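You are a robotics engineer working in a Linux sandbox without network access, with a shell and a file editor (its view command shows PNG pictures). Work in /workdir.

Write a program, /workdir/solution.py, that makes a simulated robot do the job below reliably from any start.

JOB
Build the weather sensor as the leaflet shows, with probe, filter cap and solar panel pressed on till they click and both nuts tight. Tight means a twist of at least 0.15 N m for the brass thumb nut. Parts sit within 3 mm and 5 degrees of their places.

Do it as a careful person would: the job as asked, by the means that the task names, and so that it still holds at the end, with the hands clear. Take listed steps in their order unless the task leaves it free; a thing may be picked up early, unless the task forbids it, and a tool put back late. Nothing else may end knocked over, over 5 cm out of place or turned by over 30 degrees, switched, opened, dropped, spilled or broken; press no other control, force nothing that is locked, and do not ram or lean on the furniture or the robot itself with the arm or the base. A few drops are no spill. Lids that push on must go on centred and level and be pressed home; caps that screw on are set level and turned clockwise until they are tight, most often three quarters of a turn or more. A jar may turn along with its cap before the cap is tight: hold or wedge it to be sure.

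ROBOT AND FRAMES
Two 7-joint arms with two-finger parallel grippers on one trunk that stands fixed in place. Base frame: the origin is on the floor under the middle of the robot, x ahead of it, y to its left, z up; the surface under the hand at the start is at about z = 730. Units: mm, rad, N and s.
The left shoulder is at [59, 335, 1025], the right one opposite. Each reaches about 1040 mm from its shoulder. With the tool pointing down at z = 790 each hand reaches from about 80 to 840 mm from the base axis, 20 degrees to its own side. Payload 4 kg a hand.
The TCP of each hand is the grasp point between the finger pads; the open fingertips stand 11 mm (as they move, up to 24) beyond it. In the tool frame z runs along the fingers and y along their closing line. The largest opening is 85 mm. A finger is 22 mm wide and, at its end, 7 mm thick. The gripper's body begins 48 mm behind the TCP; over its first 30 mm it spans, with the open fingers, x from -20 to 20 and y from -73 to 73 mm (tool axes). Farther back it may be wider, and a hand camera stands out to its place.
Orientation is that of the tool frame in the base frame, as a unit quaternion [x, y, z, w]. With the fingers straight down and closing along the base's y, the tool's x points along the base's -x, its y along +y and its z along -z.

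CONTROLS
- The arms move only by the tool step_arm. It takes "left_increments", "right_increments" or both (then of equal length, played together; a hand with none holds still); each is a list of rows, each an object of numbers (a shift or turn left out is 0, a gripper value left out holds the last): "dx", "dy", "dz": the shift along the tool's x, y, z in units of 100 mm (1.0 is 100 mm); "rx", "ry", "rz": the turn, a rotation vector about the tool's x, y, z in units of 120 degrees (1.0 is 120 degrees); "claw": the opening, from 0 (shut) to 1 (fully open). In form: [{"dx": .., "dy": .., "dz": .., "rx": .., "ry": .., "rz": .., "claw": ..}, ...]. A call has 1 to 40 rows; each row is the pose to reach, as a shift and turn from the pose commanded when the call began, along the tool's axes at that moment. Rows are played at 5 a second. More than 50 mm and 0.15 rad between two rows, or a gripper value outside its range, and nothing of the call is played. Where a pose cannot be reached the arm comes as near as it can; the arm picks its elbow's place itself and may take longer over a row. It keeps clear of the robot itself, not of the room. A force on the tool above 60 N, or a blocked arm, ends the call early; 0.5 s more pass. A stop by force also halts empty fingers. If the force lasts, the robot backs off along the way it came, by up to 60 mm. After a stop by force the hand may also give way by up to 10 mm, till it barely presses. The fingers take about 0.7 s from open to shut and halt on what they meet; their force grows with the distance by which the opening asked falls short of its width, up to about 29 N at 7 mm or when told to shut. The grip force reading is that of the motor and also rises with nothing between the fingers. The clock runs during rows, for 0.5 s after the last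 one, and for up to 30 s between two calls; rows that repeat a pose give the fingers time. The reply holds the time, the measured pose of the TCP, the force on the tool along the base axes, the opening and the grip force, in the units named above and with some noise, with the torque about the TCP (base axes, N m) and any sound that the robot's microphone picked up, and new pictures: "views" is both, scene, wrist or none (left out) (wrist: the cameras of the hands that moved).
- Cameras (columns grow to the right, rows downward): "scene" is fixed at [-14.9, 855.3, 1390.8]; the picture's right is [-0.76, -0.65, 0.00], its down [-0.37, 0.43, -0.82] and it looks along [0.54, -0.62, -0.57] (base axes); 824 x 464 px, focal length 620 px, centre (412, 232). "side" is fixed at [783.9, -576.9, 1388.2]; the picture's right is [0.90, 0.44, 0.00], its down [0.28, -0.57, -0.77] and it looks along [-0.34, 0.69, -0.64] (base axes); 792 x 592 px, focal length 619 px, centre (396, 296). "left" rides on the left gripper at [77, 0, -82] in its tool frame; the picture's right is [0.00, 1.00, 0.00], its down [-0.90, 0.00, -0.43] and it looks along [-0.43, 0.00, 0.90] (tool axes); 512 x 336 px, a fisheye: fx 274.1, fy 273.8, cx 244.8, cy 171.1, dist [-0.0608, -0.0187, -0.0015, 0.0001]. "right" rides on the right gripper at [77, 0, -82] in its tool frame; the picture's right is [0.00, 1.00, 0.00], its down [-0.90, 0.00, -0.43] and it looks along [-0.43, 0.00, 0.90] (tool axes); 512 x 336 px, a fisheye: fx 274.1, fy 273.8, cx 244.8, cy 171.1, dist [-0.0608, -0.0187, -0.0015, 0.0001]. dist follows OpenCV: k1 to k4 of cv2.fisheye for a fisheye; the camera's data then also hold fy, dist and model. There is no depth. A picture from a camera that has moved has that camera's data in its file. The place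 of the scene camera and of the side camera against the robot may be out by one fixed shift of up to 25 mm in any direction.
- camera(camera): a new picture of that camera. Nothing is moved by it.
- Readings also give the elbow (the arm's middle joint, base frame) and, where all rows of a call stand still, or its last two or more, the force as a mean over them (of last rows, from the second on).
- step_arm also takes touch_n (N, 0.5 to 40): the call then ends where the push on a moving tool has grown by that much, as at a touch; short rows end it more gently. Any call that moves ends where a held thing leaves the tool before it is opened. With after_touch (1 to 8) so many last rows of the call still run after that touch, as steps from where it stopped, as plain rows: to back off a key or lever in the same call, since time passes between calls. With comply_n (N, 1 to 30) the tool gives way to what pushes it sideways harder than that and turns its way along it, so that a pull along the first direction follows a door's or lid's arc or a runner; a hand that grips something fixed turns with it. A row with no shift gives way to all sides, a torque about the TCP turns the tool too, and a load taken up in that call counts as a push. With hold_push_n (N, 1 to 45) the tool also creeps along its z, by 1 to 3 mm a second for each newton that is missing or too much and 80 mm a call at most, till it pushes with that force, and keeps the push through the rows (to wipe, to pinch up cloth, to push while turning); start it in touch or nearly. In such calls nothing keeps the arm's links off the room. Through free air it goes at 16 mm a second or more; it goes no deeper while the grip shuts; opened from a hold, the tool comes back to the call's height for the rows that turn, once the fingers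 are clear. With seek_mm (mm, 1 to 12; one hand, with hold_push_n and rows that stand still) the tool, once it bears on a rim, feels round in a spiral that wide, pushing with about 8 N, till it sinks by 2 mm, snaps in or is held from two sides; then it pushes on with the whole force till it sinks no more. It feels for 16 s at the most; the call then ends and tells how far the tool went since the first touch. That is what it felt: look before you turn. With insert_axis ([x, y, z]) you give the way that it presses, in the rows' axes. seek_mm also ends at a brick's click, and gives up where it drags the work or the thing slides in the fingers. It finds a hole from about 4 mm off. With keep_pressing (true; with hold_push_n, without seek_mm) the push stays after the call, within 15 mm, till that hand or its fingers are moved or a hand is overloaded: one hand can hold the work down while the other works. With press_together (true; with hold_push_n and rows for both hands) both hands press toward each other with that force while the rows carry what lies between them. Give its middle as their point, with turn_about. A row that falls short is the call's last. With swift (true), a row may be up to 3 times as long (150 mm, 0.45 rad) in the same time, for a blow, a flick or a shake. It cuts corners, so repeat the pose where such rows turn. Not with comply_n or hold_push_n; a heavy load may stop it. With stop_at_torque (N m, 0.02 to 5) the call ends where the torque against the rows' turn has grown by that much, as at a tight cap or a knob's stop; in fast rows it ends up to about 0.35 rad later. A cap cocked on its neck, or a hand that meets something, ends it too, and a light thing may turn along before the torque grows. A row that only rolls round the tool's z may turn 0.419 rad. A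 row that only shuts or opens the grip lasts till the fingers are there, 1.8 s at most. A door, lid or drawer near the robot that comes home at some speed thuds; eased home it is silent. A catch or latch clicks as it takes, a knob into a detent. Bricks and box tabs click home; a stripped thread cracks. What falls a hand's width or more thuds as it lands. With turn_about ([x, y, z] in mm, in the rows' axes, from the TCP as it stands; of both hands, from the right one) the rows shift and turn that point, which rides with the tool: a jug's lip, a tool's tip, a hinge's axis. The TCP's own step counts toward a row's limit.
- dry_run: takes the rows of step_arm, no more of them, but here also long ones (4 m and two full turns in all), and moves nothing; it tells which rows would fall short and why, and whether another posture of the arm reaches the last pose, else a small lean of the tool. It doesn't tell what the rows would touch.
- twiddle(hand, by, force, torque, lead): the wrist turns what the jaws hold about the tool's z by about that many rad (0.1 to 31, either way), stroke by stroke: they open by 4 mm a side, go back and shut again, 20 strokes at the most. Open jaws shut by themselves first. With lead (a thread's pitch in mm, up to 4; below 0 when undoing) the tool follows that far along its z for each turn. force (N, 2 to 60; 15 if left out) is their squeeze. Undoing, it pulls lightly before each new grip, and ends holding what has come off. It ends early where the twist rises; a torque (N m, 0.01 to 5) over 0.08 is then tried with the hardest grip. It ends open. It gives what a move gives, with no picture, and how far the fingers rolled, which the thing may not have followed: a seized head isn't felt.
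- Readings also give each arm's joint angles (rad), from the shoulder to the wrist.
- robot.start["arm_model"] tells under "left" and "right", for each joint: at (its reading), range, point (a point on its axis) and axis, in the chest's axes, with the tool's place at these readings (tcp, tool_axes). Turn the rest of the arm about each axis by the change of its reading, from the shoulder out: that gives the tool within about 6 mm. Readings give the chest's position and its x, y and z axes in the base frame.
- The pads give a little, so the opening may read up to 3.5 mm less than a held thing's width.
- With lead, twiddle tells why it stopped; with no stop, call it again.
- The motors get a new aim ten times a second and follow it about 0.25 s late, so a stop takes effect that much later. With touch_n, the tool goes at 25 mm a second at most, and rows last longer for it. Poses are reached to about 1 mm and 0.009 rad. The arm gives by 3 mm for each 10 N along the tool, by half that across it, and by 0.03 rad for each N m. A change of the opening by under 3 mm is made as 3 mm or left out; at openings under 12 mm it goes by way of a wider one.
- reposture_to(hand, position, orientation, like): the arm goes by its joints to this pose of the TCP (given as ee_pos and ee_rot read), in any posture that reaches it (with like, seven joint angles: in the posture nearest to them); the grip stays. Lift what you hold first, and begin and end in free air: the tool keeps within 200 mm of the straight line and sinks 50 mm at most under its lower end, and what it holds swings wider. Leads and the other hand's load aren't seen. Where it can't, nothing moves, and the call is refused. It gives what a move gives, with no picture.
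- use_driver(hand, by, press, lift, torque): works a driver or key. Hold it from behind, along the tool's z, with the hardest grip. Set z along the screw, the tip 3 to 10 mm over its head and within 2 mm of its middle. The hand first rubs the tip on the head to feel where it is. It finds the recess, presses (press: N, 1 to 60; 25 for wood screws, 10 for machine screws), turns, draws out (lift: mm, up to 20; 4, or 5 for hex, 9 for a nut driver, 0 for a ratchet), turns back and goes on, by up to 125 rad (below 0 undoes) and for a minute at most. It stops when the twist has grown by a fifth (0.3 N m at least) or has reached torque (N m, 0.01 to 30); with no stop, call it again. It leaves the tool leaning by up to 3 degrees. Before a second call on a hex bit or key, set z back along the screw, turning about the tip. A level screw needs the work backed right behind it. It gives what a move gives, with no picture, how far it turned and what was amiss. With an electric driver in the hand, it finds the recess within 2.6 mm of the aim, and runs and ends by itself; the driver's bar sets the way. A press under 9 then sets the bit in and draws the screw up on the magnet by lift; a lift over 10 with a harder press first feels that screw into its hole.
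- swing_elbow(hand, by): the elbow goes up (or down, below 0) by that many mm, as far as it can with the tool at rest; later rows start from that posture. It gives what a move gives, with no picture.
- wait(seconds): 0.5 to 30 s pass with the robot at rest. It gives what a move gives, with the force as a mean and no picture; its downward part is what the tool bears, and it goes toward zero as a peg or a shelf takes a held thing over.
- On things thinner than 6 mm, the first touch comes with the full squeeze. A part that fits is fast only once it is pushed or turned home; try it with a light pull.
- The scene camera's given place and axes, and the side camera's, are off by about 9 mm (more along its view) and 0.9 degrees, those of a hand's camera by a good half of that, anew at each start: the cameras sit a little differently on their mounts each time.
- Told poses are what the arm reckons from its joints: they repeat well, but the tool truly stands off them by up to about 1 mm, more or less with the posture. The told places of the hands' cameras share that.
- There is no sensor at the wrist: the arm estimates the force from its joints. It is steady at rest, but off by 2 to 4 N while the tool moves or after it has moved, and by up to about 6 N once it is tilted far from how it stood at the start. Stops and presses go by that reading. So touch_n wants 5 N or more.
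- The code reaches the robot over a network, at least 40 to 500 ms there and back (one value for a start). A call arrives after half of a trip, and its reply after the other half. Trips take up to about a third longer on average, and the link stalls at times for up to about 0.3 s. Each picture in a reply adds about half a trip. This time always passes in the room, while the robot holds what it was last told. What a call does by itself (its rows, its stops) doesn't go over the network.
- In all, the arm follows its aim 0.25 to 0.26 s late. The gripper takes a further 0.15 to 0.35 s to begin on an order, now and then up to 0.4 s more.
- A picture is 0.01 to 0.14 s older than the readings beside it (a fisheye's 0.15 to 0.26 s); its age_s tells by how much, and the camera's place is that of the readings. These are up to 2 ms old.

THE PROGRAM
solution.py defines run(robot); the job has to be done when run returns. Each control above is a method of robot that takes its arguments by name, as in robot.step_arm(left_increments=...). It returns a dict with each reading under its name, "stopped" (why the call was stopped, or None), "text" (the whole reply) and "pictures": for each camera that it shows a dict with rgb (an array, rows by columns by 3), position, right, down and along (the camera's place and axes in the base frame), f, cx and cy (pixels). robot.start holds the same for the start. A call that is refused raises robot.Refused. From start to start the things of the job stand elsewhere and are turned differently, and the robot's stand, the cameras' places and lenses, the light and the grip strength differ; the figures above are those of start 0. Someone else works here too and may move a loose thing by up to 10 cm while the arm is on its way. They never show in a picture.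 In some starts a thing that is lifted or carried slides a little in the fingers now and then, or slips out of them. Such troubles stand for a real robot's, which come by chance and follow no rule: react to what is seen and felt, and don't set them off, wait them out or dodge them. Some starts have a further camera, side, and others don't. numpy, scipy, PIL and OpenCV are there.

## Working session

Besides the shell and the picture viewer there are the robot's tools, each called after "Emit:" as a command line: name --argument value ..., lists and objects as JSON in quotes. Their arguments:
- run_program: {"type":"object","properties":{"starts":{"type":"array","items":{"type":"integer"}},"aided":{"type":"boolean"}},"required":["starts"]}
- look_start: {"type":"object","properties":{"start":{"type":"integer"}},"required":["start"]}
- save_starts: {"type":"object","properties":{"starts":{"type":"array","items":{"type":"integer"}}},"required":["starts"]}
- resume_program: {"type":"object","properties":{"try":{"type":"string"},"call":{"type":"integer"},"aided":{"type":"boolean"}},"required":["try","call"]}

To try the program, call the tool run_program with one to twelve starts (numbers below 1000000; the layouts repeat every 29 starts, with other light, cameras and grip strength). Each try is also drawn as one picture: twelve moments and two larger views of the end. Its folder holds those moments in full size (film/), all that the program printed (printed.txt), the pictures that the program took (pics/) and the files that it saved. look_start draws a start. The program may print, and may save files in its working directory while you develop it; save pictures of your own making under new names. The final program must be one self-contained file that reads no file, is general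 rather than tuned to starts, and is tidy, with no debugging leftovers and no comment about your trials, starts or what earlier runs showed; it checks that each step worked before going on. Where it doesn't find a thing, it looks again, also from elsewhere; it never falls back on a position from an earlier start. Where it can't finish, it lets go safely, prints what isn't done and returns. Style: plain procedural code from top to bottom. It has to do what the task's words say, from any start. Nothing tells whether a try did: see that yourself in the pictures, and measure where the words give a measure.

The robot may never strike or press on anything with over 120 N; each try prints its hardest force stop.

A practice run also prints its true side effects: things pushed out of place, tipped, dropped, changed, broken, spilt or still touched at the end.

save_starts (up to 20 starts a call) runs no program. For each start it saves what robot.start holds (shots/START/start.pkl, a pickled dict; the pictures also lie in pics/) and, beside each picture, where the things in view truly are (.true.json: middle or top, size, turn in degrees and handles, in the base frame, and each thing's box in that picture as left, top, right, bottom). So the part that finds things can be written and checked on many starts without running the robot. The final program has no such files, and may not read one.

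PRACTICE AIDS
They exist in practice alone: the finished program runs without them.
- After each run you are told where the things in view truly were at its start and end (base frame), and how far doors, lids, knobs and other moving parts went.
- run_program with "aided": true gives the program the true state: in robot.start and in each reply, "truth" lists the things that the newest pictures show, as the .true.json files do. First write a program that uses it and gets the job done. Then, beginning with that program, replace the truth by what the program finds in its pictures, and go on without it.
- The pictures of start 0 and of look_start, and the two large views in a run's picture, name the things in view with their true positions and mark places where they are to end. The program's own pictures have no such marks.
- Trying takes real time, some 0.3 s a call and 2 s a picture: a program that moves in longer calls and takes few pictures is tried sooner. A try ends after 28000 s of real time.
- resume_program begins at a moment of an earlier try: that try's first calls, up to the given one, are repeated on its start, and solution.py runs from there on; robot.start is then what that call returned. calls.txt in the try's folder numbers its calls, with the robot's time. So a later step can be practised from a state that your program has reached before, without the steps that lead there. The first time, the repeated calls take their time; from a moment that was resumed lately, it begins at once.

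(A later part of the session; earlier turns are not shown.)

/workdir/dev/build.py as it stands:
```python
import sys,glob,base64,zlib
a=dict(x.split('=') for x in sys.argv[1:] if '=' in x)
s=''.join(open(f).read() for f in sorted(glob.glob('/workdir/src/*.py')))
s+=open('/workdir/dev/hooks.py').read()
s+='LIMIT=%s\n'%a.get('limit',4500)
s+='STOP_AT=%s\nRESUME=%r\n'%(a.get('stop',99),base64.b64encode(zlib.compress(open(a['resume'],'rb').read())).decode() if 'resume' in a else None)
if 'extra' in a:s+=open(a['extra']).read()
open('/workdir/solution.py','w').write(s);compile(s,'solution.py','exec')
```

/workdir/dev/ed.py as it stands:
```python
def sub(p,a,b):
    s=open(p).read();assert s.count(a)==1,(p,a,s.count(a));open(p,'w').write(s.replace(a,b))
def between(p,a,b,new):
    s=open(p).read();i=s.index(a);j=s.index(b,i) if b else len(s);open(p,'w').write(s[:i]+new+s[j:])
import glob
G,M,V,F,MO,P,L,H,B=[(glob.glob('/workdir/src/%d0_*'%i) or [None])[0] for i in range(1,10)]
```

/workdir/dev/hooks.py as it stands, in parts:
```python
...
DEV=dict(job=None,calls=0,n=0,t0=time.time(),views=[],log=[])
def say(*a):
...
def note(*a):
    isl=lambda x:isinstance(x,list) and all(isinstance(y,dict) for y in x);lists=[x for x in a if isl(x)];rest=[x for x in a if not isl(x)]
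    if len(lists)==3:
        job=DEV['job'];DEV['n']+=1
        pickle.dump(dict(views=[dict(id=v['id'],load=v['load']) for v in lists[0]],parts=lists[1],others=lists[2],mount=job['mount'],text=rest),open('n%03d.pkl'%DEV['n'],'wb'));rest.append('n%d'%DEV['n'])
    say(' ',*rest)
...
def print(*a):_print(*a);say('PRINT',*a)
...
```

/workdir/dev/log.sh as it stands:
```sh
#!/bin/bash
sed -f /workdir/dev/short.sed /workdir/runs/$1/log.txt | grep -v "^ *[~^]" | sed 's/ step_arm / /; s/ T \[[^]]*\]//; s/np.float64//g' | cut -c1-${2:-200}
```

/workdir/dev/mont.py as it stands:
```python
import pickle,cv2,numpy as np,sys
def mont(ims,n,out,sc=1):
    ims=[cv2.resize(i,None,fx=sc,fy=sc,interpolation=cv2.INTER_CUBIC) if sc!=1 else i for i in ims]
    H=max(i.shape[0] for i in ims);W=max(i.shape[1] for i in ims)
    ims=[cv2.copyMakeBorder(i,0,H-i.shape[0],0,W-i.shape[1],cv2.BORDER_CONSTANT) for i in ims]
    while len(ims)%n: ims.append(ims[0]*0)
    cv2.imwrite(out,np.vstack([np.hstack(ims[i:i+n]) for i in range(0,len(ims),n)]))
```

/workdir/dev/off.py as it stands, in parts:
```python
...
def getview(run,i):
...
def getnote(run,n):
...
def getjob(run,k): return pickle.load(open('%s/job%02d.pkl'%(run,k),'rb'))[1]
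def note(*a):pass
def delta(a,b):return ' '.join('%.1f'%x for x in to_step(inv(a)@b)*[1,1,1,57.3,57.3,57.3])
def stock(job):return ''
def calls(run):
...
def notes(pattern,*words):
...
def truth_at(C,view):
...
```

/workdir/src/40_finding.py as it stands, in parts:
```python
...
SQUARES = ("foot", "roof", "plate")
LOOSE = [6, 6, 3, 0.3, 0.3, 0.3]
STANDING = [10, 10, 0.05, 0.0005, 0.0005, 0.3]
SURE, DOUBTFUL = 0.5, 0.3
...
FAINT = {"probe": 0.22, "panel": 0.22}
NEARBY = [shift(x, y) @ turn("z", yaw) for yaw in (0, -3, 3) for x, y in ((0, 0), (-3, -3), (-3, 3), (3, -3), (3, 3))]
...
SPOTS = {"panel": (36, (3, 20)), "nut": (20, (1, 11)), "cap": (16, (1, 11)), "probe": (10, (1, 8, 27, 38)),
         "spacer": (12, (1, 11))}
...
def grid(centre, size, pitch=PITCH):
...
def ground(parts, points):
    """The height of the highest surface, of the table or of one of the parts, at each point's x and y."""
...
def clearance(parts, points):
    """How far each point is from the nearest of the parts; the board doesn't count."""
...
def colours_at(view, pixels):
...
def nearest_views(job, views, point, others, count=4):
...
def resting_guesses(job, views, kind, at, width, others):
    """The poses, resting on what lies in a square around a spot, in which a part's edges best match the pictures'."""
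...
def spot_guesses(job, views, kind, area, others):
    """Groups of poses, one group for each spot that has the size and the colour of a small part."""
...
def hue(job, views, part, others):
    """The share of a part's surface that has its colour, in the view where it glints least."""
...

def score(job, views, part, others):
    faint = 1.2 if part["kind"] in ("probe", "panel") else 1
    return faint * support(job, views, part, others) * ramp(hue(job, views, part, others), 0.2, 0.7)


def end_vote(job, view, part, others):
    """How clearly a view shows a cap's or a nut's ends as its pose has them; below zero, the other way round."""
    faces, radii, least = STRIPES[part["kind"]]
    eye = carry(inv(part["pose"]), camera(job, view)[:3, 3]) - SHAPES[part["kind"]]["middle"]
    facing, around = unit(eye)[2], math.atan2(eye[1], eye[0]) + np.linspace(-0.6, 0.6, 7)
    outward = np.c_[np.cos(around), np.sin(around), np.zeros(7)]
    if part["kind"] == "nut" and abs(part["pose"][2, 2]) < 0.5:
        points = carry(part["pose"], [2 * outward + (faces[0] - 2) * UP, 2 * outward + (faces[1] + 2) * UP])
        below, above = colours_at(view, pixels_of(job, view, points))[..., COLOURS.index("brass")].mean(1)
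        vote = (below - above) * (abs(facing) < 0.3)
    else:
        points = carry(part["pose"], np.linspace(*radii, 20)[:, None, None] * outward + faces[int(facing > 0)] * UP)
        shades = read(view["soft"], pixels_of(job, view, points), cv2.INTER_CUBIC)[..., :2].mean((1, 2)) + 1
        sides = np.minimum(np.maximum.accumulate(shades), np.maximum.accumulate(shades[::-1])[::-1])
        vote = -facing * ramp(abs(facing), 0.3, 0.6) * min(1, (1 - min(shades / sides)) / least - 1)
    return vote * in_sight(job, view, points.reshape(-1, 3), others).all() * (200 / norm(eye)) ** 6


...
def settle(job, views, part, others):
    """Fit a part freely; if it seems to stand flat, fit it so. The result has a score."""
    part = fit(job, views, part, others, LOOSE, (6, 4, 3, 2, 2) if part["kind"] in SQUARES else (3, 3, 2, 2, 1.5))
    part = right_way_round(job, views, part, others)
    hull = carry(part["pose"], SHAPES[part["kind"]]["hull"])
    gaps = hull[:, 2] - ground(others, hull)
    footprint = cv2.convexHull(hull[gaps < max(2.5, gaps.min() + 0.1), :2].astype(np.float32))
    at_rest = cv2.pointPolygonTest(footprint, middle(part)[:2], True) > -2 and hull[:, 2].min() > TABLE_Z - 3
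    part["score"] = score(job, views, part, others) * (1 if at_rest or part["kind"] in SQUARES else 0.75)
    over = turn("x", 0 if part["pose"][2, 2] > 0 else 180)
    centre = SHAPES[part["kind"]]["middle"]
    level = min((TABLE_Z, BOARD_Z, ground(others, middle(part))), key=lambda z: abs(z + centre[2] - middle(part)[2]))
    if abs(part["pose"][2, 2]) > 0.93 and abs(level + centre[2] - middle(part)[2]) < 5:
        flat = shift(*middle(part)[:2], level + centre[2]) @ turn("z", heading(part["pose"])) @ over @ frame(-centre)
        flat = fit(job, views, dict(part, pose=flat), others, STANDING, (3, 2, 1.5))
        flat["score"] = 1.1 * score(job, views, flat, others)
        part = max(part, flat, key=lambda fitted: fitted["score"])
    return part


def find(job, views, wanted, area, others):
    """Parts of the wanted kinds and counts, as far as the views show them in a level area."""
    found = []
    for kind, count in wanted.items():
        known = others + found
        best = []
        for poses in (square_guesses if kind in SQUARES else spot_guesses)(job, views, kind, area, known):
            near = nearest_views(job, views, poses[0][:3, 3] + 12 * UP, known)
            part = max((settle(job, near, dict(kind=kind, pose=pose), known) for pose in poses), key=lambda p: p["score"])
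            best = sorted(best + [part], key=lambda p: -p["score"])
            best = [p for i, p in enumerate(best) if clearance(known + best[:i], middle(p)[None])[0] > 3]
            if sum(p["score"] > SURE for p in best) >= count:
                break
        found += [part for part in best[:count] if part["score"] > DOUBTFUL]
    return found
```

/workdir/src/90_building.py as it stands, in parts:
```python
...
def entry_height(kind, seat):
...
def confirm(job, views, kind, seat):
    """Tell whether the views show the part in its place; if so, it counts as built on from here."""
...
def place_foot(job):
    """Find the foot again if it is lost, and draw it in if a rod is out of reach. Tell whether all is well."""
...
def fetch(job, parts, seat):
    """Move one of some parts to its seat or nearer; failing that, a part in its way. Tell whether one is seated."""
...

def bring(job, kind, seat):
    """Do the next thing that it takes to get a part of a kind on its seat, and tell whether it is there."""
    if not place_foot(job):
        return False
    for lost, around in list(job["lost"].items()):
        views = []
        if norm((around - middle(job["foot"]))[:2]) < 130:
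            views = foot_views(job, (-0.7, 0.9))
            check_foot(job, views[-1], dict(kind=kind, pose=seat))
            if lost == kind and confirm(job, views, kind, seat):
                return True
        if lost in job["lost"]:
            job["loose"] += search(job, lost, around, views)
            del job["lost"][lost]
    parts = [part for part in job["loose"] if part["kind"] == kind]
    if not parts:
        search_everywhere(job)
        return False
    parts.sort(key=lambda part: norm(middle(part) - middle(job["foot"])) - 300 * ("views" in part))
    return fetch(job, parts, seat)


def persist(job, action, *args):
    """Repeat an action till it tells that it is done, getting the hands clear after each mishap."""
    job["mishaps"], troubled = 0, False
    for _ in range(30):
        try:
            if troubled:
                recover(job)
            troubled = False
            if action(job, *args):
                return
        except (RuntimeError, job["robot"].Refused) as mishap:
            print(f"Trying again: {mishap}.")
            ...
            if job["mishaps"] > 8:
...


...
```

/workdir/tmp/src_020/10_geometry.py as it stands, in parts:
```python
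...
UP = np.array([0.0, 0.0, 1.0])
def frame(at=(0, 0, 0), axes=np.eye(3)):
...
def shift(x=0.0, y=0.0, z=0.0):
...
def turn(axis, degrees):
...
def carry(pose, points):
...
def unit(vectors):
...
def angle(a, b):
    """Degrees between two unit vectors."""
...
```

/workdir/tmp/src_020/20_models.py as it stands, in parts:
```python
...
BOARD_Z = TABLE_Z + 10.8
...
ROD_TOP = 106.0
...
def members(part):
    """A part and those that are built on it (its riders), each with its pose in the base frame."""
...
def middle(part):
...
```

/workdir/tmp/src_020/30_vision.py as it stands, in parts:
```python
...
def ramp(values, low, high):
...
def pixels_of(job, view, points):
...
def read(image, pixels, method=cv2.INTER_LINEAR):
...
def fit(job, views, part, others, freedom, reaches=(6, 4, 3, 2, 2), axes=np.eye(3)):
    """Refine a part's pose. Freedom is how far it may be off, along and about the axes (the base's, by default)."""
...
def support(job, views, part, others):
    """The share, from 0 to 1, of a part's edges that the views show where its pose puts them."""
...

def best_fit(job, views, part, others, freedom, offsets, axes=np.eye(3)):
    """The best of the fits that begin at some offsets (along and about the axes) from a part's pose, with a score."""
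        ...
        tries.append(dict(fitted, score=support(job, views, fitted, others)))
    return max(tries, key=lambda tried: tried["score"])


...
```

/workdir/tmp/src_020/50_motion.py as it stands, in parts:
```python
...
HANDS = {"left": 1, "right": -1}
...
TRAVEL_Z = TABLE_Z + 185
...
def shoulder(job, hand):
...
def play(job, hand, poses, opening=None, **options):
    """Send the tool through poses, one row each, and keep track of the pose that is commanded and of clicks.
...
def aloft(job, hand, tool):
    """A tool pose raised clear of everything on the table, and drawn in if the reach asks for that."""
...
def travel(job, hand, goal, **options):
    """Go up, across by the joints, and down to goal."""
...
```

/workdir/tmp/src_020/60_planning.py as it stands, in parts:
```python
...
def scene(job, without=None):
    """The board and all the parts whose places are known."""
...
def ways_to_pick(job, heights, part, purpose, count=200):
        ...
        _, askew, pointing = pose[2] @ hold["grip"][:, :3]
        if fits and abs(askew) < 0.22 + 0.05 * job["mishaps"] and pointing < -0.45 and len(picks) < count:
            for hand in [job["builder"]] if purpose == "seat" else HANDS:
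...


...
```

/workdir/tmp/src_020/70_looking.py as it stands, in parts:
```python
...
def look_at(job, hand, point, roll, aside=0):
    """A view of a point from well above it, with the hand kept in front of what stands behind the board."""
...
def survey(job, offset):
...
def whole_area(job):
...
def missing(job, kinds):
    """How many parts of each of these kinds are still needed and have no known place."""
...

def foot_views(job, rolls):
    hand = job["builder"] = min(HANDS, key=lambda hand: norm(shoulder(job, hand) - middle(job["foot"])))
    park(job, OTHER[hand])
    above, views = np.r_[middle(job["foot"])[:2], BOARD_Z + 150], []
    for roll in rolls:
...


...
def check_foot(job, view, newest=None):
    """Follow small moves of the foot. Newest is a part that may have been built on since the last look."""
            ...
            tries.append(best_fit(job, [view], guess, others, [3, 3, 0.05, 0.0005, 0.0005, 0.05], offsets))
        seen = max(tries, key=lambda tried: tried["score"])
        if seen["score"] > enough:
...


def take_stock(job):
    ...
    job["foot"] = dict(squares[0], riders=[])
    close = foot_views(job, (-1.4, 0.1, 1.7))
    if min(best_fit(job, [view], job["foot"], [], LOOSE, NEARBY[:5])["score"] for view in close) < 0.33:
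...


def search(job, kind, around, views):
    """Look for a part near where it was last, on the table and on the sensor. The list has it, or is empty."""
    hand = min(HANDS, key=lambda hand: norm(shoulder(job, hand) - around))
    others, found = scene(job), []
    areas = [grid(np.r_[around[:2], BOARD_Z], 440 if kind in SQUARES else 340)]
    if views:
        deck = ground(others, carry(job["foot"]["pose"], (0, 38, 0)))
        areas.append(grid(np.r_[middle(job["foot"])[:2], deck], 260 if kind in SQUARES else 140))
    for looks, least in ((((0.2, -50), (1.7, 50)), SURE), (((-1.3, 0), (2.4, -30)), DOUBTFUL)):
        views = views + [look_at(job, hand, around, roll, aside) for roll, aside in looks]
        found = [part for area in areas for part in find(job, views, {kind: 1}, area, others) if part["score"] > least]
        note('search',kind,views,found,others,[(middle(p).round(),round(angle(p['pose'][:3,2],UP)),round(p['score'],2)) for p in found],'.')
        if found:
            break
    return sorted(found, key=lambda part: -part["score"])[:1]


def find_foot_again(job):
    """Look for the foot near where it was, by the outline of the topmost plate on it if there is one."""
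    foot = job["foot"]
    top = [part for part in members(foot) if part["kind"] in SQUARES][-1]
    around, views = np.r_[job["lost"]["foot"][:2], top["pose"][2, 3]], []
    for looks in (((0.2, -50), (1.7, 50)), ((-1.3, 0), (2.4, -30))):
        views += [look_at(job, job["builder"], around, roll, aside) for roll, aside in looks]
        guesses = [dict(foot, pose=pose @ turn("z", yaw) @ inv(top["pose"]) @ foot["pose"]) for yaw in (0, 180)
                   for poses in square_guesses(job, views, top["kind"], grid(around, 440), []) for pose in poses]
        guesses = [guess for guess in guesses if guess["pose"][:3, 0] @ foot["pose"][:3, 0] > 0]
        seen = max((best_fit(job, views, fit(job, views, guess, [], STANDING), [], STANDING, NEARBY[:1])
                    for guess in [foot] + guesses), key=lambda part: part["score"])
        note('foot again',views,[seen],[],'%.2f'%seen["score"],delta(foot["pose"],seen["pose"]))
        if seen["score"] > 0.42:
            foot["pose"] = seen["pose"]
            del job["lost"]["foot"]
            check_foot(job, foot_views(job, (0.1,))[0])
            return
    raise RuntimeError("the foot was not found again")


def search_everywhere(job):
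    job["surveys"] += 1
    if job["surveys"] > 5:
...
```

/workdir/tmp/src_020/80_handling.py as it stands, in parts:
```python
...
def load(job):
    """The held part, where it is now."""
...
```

```bash
cd /workdir && for r in 119 142 137; do dev/log.sh 020_start$r 170 | grep -v "tap\|touch" | grep -m1 -B3 -A12 "left the tool" | cut -c1-150; echo; done; cat > tmp/t.py <<'E'
exec(open('/workdir/dev/off.py').read())
run='runs/019_start89';C=calls(run);job=getjob(run,14)
d=getnote(run,109);views=d['views'];others=d['others'];print(d['text'],len(views),C[600][2]['right_ee_pos'])
c,T=truth_at(C,views[-1]);print([t for t in T if 'panel' in t['name']])
area=grid(np.r_[C[600][2]['right_ee_pos'][:2],BOARD_Z],340)
for poses in spot_guesses(job,views,'panel',area,others):
    near = nearest_views(job, views, poses[0][:3, 3] + 12 * UP, others)
    print([(middle(s).round().tolist(),round(angle(s['pose'][:3,2],UP)),round(s['score'],2)) for s in [settle(job,near,dict(kind='panel',pose=p),others) for p in poses]][:3])
mont([v['lens']['rgb'][:,:,::-1] for v in views],2,'tmp/a.png')
E
python tmp/t.py | head -8
```

```text
 PLAN spacer [484. 119. 739.] tilt 0 left seat lean 0 cost 2.3
 inspect spacer 0.82 0.4 -0.4 0 0 0 0 n38
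 grasp 12.5 0.4 0 0 0.2 0 0
 ! 182 t404.4 STOP r3 the held thing left the tool F [0.2, 1.2, 0.6] op 0.0
PRINT Trying again: a move was stopped: r3 the held thing left the tool.
 search spacer [(array([471., 9., 757.]), 0, (0.65))] . n39
 PLAN spacer [496. 70. 739.] tilt 0 left seat lean 0 cost 5.9
 inspect spacer 0.75 0.3 -0.1 0 0 0 0 n40
 grasp 12.7 -0.4 -0.4 0.5 0 0 0.1
 grip 0.69 0 0.4 -0.3 0 0 0 n41
 foot 0.67 1 -0.9 0 0 0 0 0 n42
 tips False 0.83 0.7 0.2 0 0 0 -0.4
 grip 0.69 0 0 0 0 0 0 n43
 foot 0.65 1 0 0 0.1 0 0 0 n44
 tips False 0.36 -0.9 0.1 0 0 0 -0.1
 down True -0.7 of 53.0

 PLAN plate [512. 427. 752.] tilt 0 left seat lean 0 cost 0.9
 inspect plate 0.75 0.1 0.2 0.1 0 0 -0.1 n45
 grasp 61.2 0 -0.2 0.5 -0.2 -0.2 0.1
 ! 198 reposture_to t450.2 STOP heard: thud | stopped (left hand): the held thing left the tool F [-0.2, -7.1, 1.3] op 26.0
PRINT Trying again: a move was stopped: stopped (left hand): the held thing left the tool.
 search plate [(array([567., 291., 752.]), 0, (0.84))] . n46
 PLAN plate [567. 291. 752.] tilt 0 left seat lean 0 cost 0.8
 inspect plate 0.77 0.1 0.2 0.1 0 0 -0.2 n47
 grasp 60.8 0 0.7 0 -0.1 0.1 0
 grip 0.69 0 0.5 0 -0.1 0.1 -0.1 n48
 foot 0.69 1 -0.1 -0.4 0 0 0 0.1 n49
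 tips False 0.89 0.5 0.8 0 0 0 0.4
 grip 0.74 0 0 0.1 0.1 0 0 n50
 down True -0.0 of 35.0
 foot 0.68 2 0 -0.3 0 0 0 0 n51
 tips True 0.72 0.3 0.8 0 0 0 0.3

 PLAN plate [703. 335. 752.] tilt 0 left seat lean 0 cost 0.8
 inspect plate 0.74 0.7 -0.1 0.1 0 0 0 n49
 grasp 60.8 0.2 -0.2 0.2 0.2 0.2 0
 ! 263 reposture_to t616.4 STOP stopped (left hand): the held thing left the tool F [1.8, 2.0, -1.2] op 22.8
PRINT Trying again: a move was stopped: stopped (left hand): the held thing left the tool.
 foot 0.57 2 -0.3 -0.1 0 0 0 0.1 n50
 tips True 0.79 0.8 0.3 0 0 0 0.2
 on seat 0.71 -1.1 -0.4 0.4 -0.1 0.1 -0.2 n51
STEP 6 spacer call 269 t 632.5 real 1166
 PLAN spacer [700. 250. 750.] tilt 0 left seat lean 0 cost 1.5
 inspect spacer 0.63 -0.2 -0.1 0 0 0 0 n52
 grasp 12.9 -0.5 -0.2 0.2 -0.2 -0.1 0
 grip 0.56 0 0.3 -0.7 0 -0.1 0 n53
 foot 0.56 1 -1.0 -0.3 0 0 0 -0.2 n54
 tips True 0.71 -0.1 0.2 0 0 0 0.1
 down True 0.4 of 53.0
Traceback (most recent call last):
  File "/workdir/tmp/t.py", line 3, in <module>
    d=getnote(run,109);views=d['views'];others=d['others'];print(d['text'],len(views),C[600][2]['right_ee_pos'])
  File "<string>", line 40, in getnote
FileNotFoundError: [Errno 2] No such file or directory: 'runs/019_start89/n109.pkl'
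```

```bash
cd /workdir && ls runs/019_start89/v*.pkl | tail -6; cat > tmp/t.py <<'E'
exec(open('/workdir/dev/off.py').read())
run='runs/019_start89';C=calls(run);job=getjob(run,14)
i=getnote(run,108)['views'][-1]['id'];views=[getview(run,i+1),getview(run,i+2)];job['loose']=[];others=scene(job);print(C[600][2]['right_ee_pos'])
c,T=truth_at(C,views[-1]);print([t for t in T if 'panel' in t['name']])
area=grid(np.r_[C[600][2]['right_ee_pos'][:2],BOARD_Z],340)
for poses in spot_guesses(job,views,'panel',area,others):
    near = nearest_views(job, views, poses[0][:3, 3] + 12 * UP, others)
    print([(middle(s).round().tolist(),round(angle(s['pose'][:3,2],UP)),round(float(s['score']),2)) for s in [settle(job,near,dict(kind='panel',pose=p),others) for p in poses]][:3])
mont([v['lens']['rgb'][:,:,::-1] for v in views],2,'tmp/a.png')
E
python tmp/t.py | head -8
```

```text
runs/019_start89/v095.pkl
runs/019_start89/v096.pkl
runs/019_start89/v097.pkl
runs/019_start89/v098.pkl
runs/019_start89/v099.pkl
runs/019_start89/v100.pkl
[640.8, -140.8, 919.6]
[{'name': 'solar panel', 'centre': [654.0, -148.0, 752.0], 'size': [40.0, 70.0, 22.0], 'yaw': -165.0, 'tilt': 0, 'foot_top_z': [741.0, 763.0]}]
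[([823.0, -76.0, 754.0], 51, 0.15), ([829.0, -77.0, 754.0], 50, 0.09), ([827.0, -59.0, 752.0], 93, 0.1)]
[([732.0, -291.0, 764.0], 50, 0.03), ([736.0, -305.0, 758.0], 51, 0.04), ([774.0, -296.0, 775.0], 89, 0.01)]
[([795.0, -49.0, 743.0], 54, 0.23), ([797.0, -52.0, 748.0], 51, 0.17), ([796.0, -42.0, 775.0], 88, 0.07)]
[([656.0, -150.0, 752.0], 0, 0.31), ([656.0, -150.0, 752.0], 0, 0.34), ([653.0, -150.0, 752.0], 0, 0.31)]
[([702.0, -308.0, 759.0], 50, 0.0), ([734.0, -329.0, 752.0], 168, 0.04), ([734.0, -292.0, 753.0], 52, 0.03)]
[([655.0, -148.0, 751.0], 0, 0.29), ([655.0, -148.0, 752.0], 0, 0.27), ([652.0, -148.0, 754.0], 19, 0.47)]
```

View /workdir/tmp/a.png

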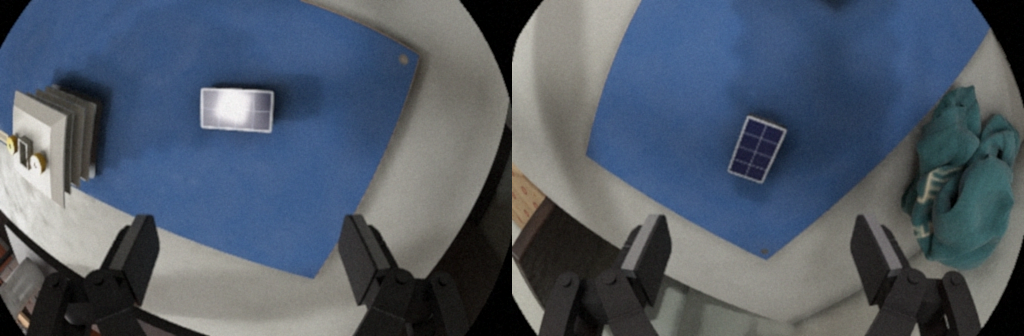

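```bash
cd /workdir && cat >> tmp/t.py <<'E'
print('---')
p=dict(kind='panel',pose=shift(654,-148,BOARD_Z)@turn('z',-165))
for vs in (views,views[:1],views[1:]):
  for fr in (STANDING,LOOSE):
    s=best_fit(job,vs,p,others,fr,NEARBY);print(middle(s).round(1),round(angle(s['pose'][:3,2],UP)),'%.2f %.2f'%(s['score'],score(job,vs,s,others)),hue(job,vs,s,others))
E
python tmp/t.py | sed -n '/---/,$p'
```

```text
---
[ 654.1 -147.9  751.8] 0 0.48 0.29 0.44568145
[ 653.8 -147.8  751.6] 3 0.50 0.33 0.47711912
[ 654.3 -147.9  751.8] 0 0.48 0.00 0.0041245245
[ 653.8 -147.8  752.6] 6 0.46 0.00 9.6182805e-05
[ 653.5 -147.9  751.8] 0 0.52 0.25 0.3996583
[ 653.1 -146.9  753.4] 2 0.53 0.25 0.3982513
```

```bash
cd /workdir && grep -h "^stock" runs/0{19,20}*/log.txt | cut -c1-330; cat > tmp/t.py <<'E'
exec(open('/workdir/dev/off.py').read())
for r,n,d in notes('0[12]*','inspect','panel'):
    p=d['parts'][0];v=d['views'][-1]
    pts=carry(p['pose'],[(x,y,22) for x in (-9.4,9.4) for y in (-25,-8,8,25)])
    c=colours_at(v,pixels_of(d,v,[pts]))[0][:,0].mean()
    print(r,n,'%.2f cells %.2f'%(hue(d,[v],p,d['others']),c),read(v['soft'],pixels_of(d,v,[pts]))[0].mean(0).round())
E
python tmp/t.py
```

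```text
stock roof:0:0.71 plate:0:0.86 plate:0:0.83 plate:6:0.74 panel:4:0.52 nut:0:0.82 nut:0:0.73 cap:0:0.77 probe:91:0.62 spacer:0:0.77 spacer:0:0.67 spacer:0:0.62 spacer:0:0.62 spacer:0:0.58 spacer:0:0.55
stock roof:0:0.72 plate:0:0.77 plate:0:0.76 plate:0:0.72 panel:0:0.73 nut:0:0.78 nut:51:0.57 cap:0:0.80 probe:0:0.61 spacer:0:0.76 spacer:0:0.71 spacer:0:0.68 spacer:0:0.66 spacer:0:0.64 spacer:0:0.60
stock roof:0:0.73 plate:0:0.76 plate:0:0.74 plate:6:0.58 panel:50:0.59 nut:0:0.86 nut:0:0.77 cap:0:0.75 probe:0:0.55 spacer:0:0.66 spacer:0:0.65 spacer:0:0.64 spacer:0:0.63 spacer:0:0.60 spacer:0:0.60
stock roof:0:0.67 plate:0:0.88 plate:0:0.84 plate:0:0.82 panel:0:0.61 nut:0:0.75 nut:0:0.75 cap:0:0.73 probe:0:0.64 spacer:0:0.72 spacer:0:0.67 spacer:0:0.67 spacer:0:0.58 spacer:0:0.55 spacer:0:0.54
stock roof:0:0.71 plate:0:0.84 plate:0:0.83 plate:0:0.82 panel:27:0.52 nut:0:0.80 nut:0:0.78 cap:0:0.70 probe:0:0.53 spacer:0:0.66 spacer:0:0.64 spacer:0:0.60 spacer:0:0.59 spacer:0:0.59 spacer:0:0.56
stock roof:0:0.75 plate:0:0.84 plate:0:0.83 plate:6:0.73 panel:0:0.67 nut:0:0.89 nut:0:0.86 cap:96:0.52 probe:0:0.62 spacer:0:0.82 spacer:0:0.75 spacer:0:0.69 spacer:0:0.67 spacer:0:0.65 spacer:0:0.63
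stock roof:0:0.74 plate:0:0.86 plate:0:0.79 plate:8:0.72 panel:0:0.80 nut:0:0.88 nut:0:0.79 cap:0:0.78 probe:0:0.68 spacer:0:0.89 spacer:0:0.85 spacer:0:0.81 spacer:0:0.79 spacer:0:0.77 spacer:0:0.69
stock roof:0:0.69 plate:0:0.85 plate:0:0.80 plate:0:0.78 panel:0:0.53 nut:0:0.81 nut:0:0.69 cap:0:0.68 probe:0:0.52 spacer:89:0.68 spacer:0:0.59 spacer:0:0.58 spacer:0:0.56 spacer:0:0.55 spacer:0:0.51
stock roof:0:0.59 plate:0:0.90 plate:0:0.85 plate:7:0.76 panel:0:0.71 nut:31:0.72 nut:12:0.71 cap:0:0.78 probe:0:0.72 spacer:0:0.77 spacer:0:0.65 spacer:0:0.65 spacer:0:0.63 spacer:0:0.61 spacer:0:0.61
stock roof:0:0.64 plate:0:0.87 plate:0:0.87 plate:0:0.79 panel:0:0.75 nut:0:0.82 nut:32:0.57 cap:0:0.78 probe:0:0.56 spacer:0:0.74 spacer:0:0.70 spacer:0:0.67 spacer:0:0.66 spacer:0:0.62 spacer:0:0.60
stock roof:0:0.72 plate:0:0.86 plate:0:0.84 plate:8:0.70 panel:0:0.76 nut:0:0.87 nut:180:0.72 cap:94:0.49 probe:0:0.59 spacer:0:0.78 spacer:0:0.77 spacer:0:0.74 spacer:0:0.72 spacer:0:0.71 spacer:91:0.59
stock roof:0:0.69 plate:0:0.78 plate:0:0.74 plate:7:0.64 panel:0:0.82 nut:0:0.80 nut:0:0.79 cap:85:0.53 probe:90:0.53 spacer:0:0.74 spacer:0:0.67 spacer:0:0.63 spacer:0:0.58 spacer:0:0.56 spacer:0:0.52
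stock roof:0:0.73 plate:0:0.85 plate:0:0.84 plate:0:0.79 panel:0:0.73 nut:0:0.87 nut:52:0.59 cap:0:0.82 probe:0:0.67 spacer:0:0.82 spacer:0:0.77 spacer:0:0.72 spacer:0:0.70 spacer:0:0.67 spacer:0:0.65
stock roof:0:0.65 plate:0:0.86 plate:0:0.84 plate:2:0.70 panel:0:0.71 nut:0:0.84 nut:0:0.73 cap:0:0.82 probe:89:0.68 spacer:0:0.79 spacer:0:0.74 spacer:90:0.70 spacer:1:0.69 spacer:0:0.64 spacer:85:0.60
014_start4 20 0.59 cells 0.89 [37. 42. 67.]
014_start4 21 0.18 cells 0.23 [104. 109. 122.]
018_start78 174 0.41 cells 0.70 [35. 38. 57.]
018_start78 175 0.65 cells 1.00 [34. 36. 54.]
019_start103 118 0.50 cells 0.45 [ 92.  92. 102.]
019_start103 119 0.06 cells 0.03 [151. 152. 160.]
019_start87 128 0.97 cells 1.00 [33. 34. 43.]
019_start87 129 0.59 cells 0.50 [23. 33. 63.]
019_start87 130 0.11 cells 0.11 [145. 156. 169.]
019_start89 108 0.44 cells 0.78 [40. 41. 62.]
019_start95 101 0.69 cells 0.99 [41. 39. 54.]
019_start95 102 0.03 cells 0.01 [148. 152. 164.]
019_start97 97 0.30 cells 0.41 [ 67.  73. 101.]
019_start97 98 0.34 cells 0.37 [ 69.  74. 102.]
019_start97 99 0.13 cells 0.09 [126. 134. 146.]
020_start119 112 0.09 cells 0.13 [57. 59. 74.]
020_start119 113 0.09 cells 0.21 [73. 74. 88.]
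020_start121 96 0.33 cells 0.67 [57. 59. 73.]
020_start121 97 0.42 cells 0.58 [72. 74. 87.]
020_start121 98 0.06 cells 0.05 [128. 130. 135.]
020_start128 99 0.38 cells 0.65 [43. 47. 66.]
020_start128 100 0.12 cells 0.26 [66. 69. 91.]
020_start129 96 0.43 cells 0.81 [53. 57. 85.]
020_start129 97 0.13 cells 0.15 [ 92.  95. 116.]
020_start129 98 0.13 cells 0.20 [ 83.  85. 106.]
020_start136 106 0.37 cells 0.41 [45. 54. 81.]
020_start136 107 0.60 cells 1.00 [35. 40. 75.]
020_start137 112 0.32 cells 0.59 [62. 65. 84.]
020_start137 113 0.16 cells 0.46 [57. 60. 80.]
020_start142 97 0.48 cells 0.78 [42. 47. 77.]
020_start142 98 0.03 cells 0.07 [114. 118. 132.]
020_start144 103 0.52 cells 0.76 [57. 59. 84.]
020_start144 104 0.17 cells 0.13 [156. 151. 153.]
```

```bash
cd /workdir && cat > tmp/e.py <<'E'
exec(open('dev/ed.py').read())
between(F,'def score(job','def end_vote','''def score(job, views, part, others):
    """How well the views show a part's edges and colour. The panel's colour counts less, as it mirrors the light."""
    share = hue(job, views, part, others)
    coloured = ramp(share, -0.6, 0.4) if part["kind"] == "panel" else ramp(share, 0.2, 0.7)
    return (1.2 if part["kind"] in FAINT else 1) * support(job, views, part, others) * coloured


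''')
between(F,'def find(job',None,'''def is_new(part, known):
    """Whether a part is neither inside one of the known parts nor a second sighting of one."""
    reach = [1, 1, 1 if part["kind"] in SQUARES else 0.2]
    twins = [other for other in known if other["kind"] == part["kind"]]
    apart = all(norm((middle(part) - middle(twin)) * reach) > 9 for twin in twins)
    return apart and (part["kind"] == "plate" and part["pose"][2, 2] < 0.97 or clearance(known, middle(part)[None]) > 3)


def find(job, views, wanted, area, others):
    """Parts of the wanted kinds and counts, as far as the views show them in a level area."""
    found = []
    for kind, count in wanted.items():
        known, best = others + found, []
        for poses in (square_guesses if kind in SQUARES else spot_guesses)(job, views, kind, area, known):
            near = nearest_views(job, views, poses[0][:3, 3] + 12 * UP, known)
            best.append(best_of(settle(job, near, dict(kind=kind, pose=pose), known) for pose in poses))
            best.sort(key=lambda part: -part["score"])
            best = [part for rank, part in enumerate(best) if is_new(part, known + best[:rank])]
            if sum(part["score"] > SURE for part in best) >= count:
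                break
        found += [part for part in best[:count] if part["score"] > DOUBTFUL]
    return found


def find_leaning(job, views, kind, around, others):
    """Fits of a square part that leans on something near a point."""
    poses = resting_guesses(job, views[-4:], kind, np.r_[around[:2], BOARD_Z + 40], 240, others)
    guesses = [dict(kind=kind, pose=pose @ turn("z", yaw)) for pose in poses for yaw in (0, 90)]
    parts = [settle(job, views, fit(job, views, guess, others, LOOSE, (12, 12, 10, 8, 8, 6)), others) for guess in guesses]
    return [part for part in parts if is_new(part, others)]


''')
sub(V,'def best_fit(job','''def best_of(parts):
    return max(parts, key=lambda part: part["score"])


def best_fit(job''')
sub(V,'''    return max(tries, key=lambda tried: tried["score"])''','''    return best_of(tries)''')
sub(F,'''part = max(part, flat, key=lambda fitted: fitted["score"])''','''part = best_of([part, flat])''')
sub(L,'''seen = max(tries, key=lambda tried: tried["score"])''','''seen = best_of(tries)''')
between(L,'def search(job',None,'''def search(job, kind, around, views):
    """Look for a part near where it was last, on the table and on the sensor. The list has it, or is empty."""
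    hand = min(HANDS, key=lambda hand: norm(shoulder(job, hand) - around))
    others = scene(job)
    areas = [grid(np.r_[around[:2], BOARD_Z], 440 if kind in SQUARES else 340)]
    if views:
        deck = ground(others, carry(job["foot"]["pose"], (0, 38, 0)))
        areas.append(grid(np.r_[middle(job["foot"])[:2], deck], 260 if kind in SQUARES else 140))
        areas.append(grid(np.r_[middle(job["foot"])[:2], BOARD_Z + ROD_TOP - 10], 260 if kind in SQUARES else 100))
    for looks, least in ((((0.2, -50), (1.7, 50)), SURE), (((-1.3, 0), (2.4, -30)), DOUBTFUL)):
        views = views + [look_at(job, hand, around, roll, aside) for roll, aside in looks]
        found = [part for area in areas for part in find(job, views, {kind: 1}, area, others)]
        if kind in SQUARES and not any(part["score"] > 0.65 for part in found):
            found += find_leaning(job, views, kind, around, others)
        note('search',kind,views,found[:],others,str([(middle(p).round().tolist(),round(angle(p['pose'][:3,2],UP)),round(float(p['score']),2)) for p in sorted(found,key=lambda p:-p['score'])[:2]]))
        if any(part["score"] > least for part in found):
            return [best_of(found)]
    return []


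def find_foot_again(job):
    """Look for the foot near where it was, by the outline of the topmost plate on it if there is one."""
    foot, others = job["foot"], scene(job, job["foot"])
    top = [part for part in members(foot) if part["kind"] in SQUARES][-1]
    around, views = np.r_[job["lost"]["foot"][:2], top["pose"][2, 3]], []
    for looks in (((0.2, -50), (1.7, 50)), ((-1.3, 0), (2.4, -30))):
        views += [look_at(job, job["builder"], around, roll, aside) for roll, aside in looks]
        guesses = [dict(foot, pose=pose @ turn("z", yaw) @ inv(top["pose"]) @ foot["pose"]) for yaw in (0, 180)
                   for poses in square_guesses(job, views, top["kind"], grid(around, 440), []) for pose in poses]
        guesses = [guess for guess in guesses if guess["pose"][:3, 0] @ foot["pose"][:3, 0] > 0]
        seen = best_of(best_fit(job, views, fit(job, views, guess, others, STANDING), others, STANDING, NEARBY[:1])
                       for guess in [foot] + guesses)
        note('foot again',views,[seen],others,'%.2f'%seen["score"],delta(foot["pose"],seen["pose"]))
        if seen["score"] > 0.42:
            foot["pose"] = seen["pose"]
            del job["lost"]["foot"]
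            check_foot(job, foot_views(job, (0.1,))[0])
            return
    raise RuntimeError("the foot was not found again")


def search_everywhere(job, kind):
    """Take stock of the loose parts anew. If none of a kind turns up, it is to be sought on the sensor."""
    job["surveys"] += 1
    if job["surveys"] > 5:
        raise LookupError(f"no {kind} was found")
    views = survey(job, (-20, 40, 15)[job["surveys"] % 3])
    job["loose"] = []
    job["loose"] = find(job, views, missing(job, ("roof", "plate", *SPOTS)), whole_area(job), scene(job))
    note('survey',stock(job))
    if not any(part["kind"] == kind for part in job["loose"]):
        job["lost"][kind] = middle(job["foot"])


''')
between(B,'def bring(job','def persist','''def seek_lost(job, kind, seat):
    """Look for the lost parts, and tell whether the one that is due turned out to be on its seat."""
    for lost, around in [entry for entry in job["lost"].items() if entry[0] != "foot"]:
        views = []
        if norm((around - middle(job["foot"]))[:2]) < 130:
            views = foot_views(job, (-0.7, 0.9))
            with contextlib.suppress(RuntimeError):
                check_foot(job, views[-1], dict(kind=kind, pose=seat))
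            if lost == kind and confirm(job, views, kind, seat):
                return True
        if lost in job["lost"]:
            job["loose"] += search(job, lost, around, views)
            del job["lost"][lost]
    return False


def bring(job, kind, seat):
    """Do the next thing that it takes to get a part of a kind on its seat, and tell whether it is there."""
    # A fallen part may be what hides the foot, so it is sought even while the foot is not found.
    if "foot" in job["lost"] and len(job["lost"]) > 1:
        with contextlib.suppress(RuntimeError):
            find_foot_again(job)
    if seek_lost(job, kind, seat):
        return True
    if not place_foot(job):
        return False
    parts = [part for part in job["loose"] if part["kind"] == kind]
    if not parts:
        search_everywhere(job, kind)
        return False
    parts.sort(key=lambda part: norm(middle(part) - middle(job["foot"])) - 300 * ("views" in part))
    return fetch(job, parts, seat)


''')
sub(P,'''        if fits and abs(askew) < 0.22 + 0.05 * job["mishaps"] and pointing''','''        level = part["kind"] in SQUARES or abs(askew) < 0.22 + 0.05 * job["mishaps"]
        if fits and level and pointing''')
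E
python tmp/e.py; grep -n "def fetch" -A14 src/90_building.py | head -5
```

```text
251:def fetch(job, parts, seat):
252-    """Move one of some parts to its seat or nearer; failing that, a part in its way. Tell whether one is seated."""
253-    neighbours = [other for other in job["loose"]
254-                  if 1 < norm(middle(other) - middle(parts[0])) < SHAPES[other["kind"]]["radius"] + 100]
255-    neighbours.sort(key=lambda other: clearance([other], middle(parts[0])[None])[0])
```

```bash
cd /workdir && cat > tmp/e.py <<'E'
exec(open('dev/ed.py').read())
sub(L,'def foot_views(job, rolls):','def foot_views(job, rolls, height=TRAVEL_Z):')
sub(L,'''np.r_[middle(job["foot"])[:2], BOARD_Z + 150], []''','''np.r_[middle(job["foot"])[:2], height], []''')
sub(L,'foot_views(job, (-1.4, 0.1, 1.7))','foot_views(job, (-1.4, 0.1, 1.7), BOARD_Z + 150)')
sub('dev/hooks.py','''lists=[x for x in a if isl(x)];''','''lists=[x for x in a if isl(x)][:3];''')
E
python tmp/e.py; cat > dev/drops.py <<'E'
_aim=aim_at_seat;_done=set();_rng=None
CHANCE=dict(probe=.35,cap=.35,plate=.5,roof=.6,spacer=.2,nut=.5,panel=.8)
def aim_at_seat(job,seat,wary):
    global _rng
    if _rng is None:_rng=np.random.default_rng(int(abs(job['foot']['pose'][0,3])*1000)%100000)
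    k=DEV['step'];held=job['held'];hand=held['hand']
    if k not in _done:
        _done.add(k)
        if _rng.random()<CHANCE[held['kind']]:
            a=aloft(job,hand,job['aim'][hand]);clear=max(ROD_TOP-seat[2,3],entry_height(held['kind'],seat))+20
            b=aloft(job,hand,shift(z=clear)@job['foot']['pose']@seat@held['hold']['grip']@(shift(60,20) if held['kind']=='probe' else shift()))
            d=a[:3,3]-b[:3,3];L=norm(d);r=_rng.random()*(min(L,90) if _rng.random()<.6 else L)
            at=frame(unit(d)*r)@b
            travel(job,hand,frame(unit(d)*min(50,L-r+1))@at)
            P=between(job['aim'][hand],at,15)
            play(job,hand,P,opening=[None]*max(0,len(P)-2)+[held['hold']['width']+8]);play(job,hand,[job['aim'][hand]]*2,opening=0)
            say('DROP',held['kind'],'%.0f of %.0f'%(r,L))
            raise RuntimeError('DROP %s %.0f'%(held['kind'],r))
    return _aim(job,seat,wary)
def tighten(job,seat):return True
E
cat > dev/t50.py <<'E'
exec(open('/workdir/dev/off.py').read())
for run in sorted(glob.glob('runs/'+sys.argv[1]))[int(sys.argv[2])::2]:
    job=getjob(run,0);old=job['loose'];job['loose']=[];n=min(v['id'] for v in pickle.load(open(run+'/n001.pkl','rb'))['views'])
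    views=[getview(run,i) for i in range(2,n)];t=time.time()
    new=find(job,views,missing(job,("roof","plate",*SPOTS)),whole_area(job),scene(job))
    bad=[(p['kind'],middle(p).round(),round(p['score'],2)) for p in new if min(norm(middle(p)-middle(o)) for o in old)>2]
    print(run,len(views),len(new),bad,[round(float(p['score']),2) for p in new if p['kind']=='panel'],'%.0fs'%(time.time()-t),flush=True)
E
(timeout 560 python dev/t50.py '0[12][90]*' 0 > tmp/p0.txt 2>&1 & timeout 560 python dev/t50.py '0[12][90]*' 1 > tmp/p1.txt 2>&1; wait); cat tmp/p0.txt tmp/p1.txt
```

```text
Traceback (most recent call last):
  File "/workdir/dev/t50.py", line 3, in <module>
    job=getjob(run,0);old=job['loose'];job['loose']=[];n=min(v['id'] for v in pickle.load(open(run+'/n001.pkl','rb'))['views'])
  File "<string>", line 41, in getjob
FileNotFoundError: [Errno 2] No such file or directory: 'runs/010_start4/job00.pkl'
runs/019_start103 16 15 [('panel', array([ 798., -184.,  741.]), np.float64(0.56))] [0.56] 38s
runs/019_start87 16 15 [] [0.59] 35s
runs/019_start95 16 15 [] [0.52] 29s
runs/020_start119 16 15 [] [0.8] 30s
runs/020_start128 16 15 [] [0.71] 33s
runs/020_start136 16 15 [] [0.82] 28s
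runs/020_start142 16 15 [] [0.73] 27s
```

```bash
cd /workdir && (timeout 560 python dev/t50.py '019*' 1 > tmp/p0.txt 2>&1 & timeout 560 python dev/t50.py '020*' 1 > tmp/p1.txt 2>&1; wait); cat tmp/p0.txt tmp/p1.txt; python dev/build.py limit=4200 extra=dev/drops.py; python dev/lint.py
```

```text
runs/019_start113 16 15 [] [0.73] 44s
runs/019_start89 16 15 [] [0.64] 48s
runs/019_start97 16 15 [('panel', array([ 733., -212.,  752.]), np.float64(0.76))] [0.76] 36s
runs/020_start121 16 15 [('panel', array([ 749., -189.,  751.]), np.float64(0.55))] [0.55] 47s
runs/020_start129 16 15 [] [0.75] 43s
runs/020_start137 16 15 [] [0.82] 50s
runs/020_start144 16 15 [] [0.71] 37s
shadows piece shape
shadows shape middle
shadows in_sight spread
shadows effort rise
unused tighten seat
unused tighten job
unused top set()
```

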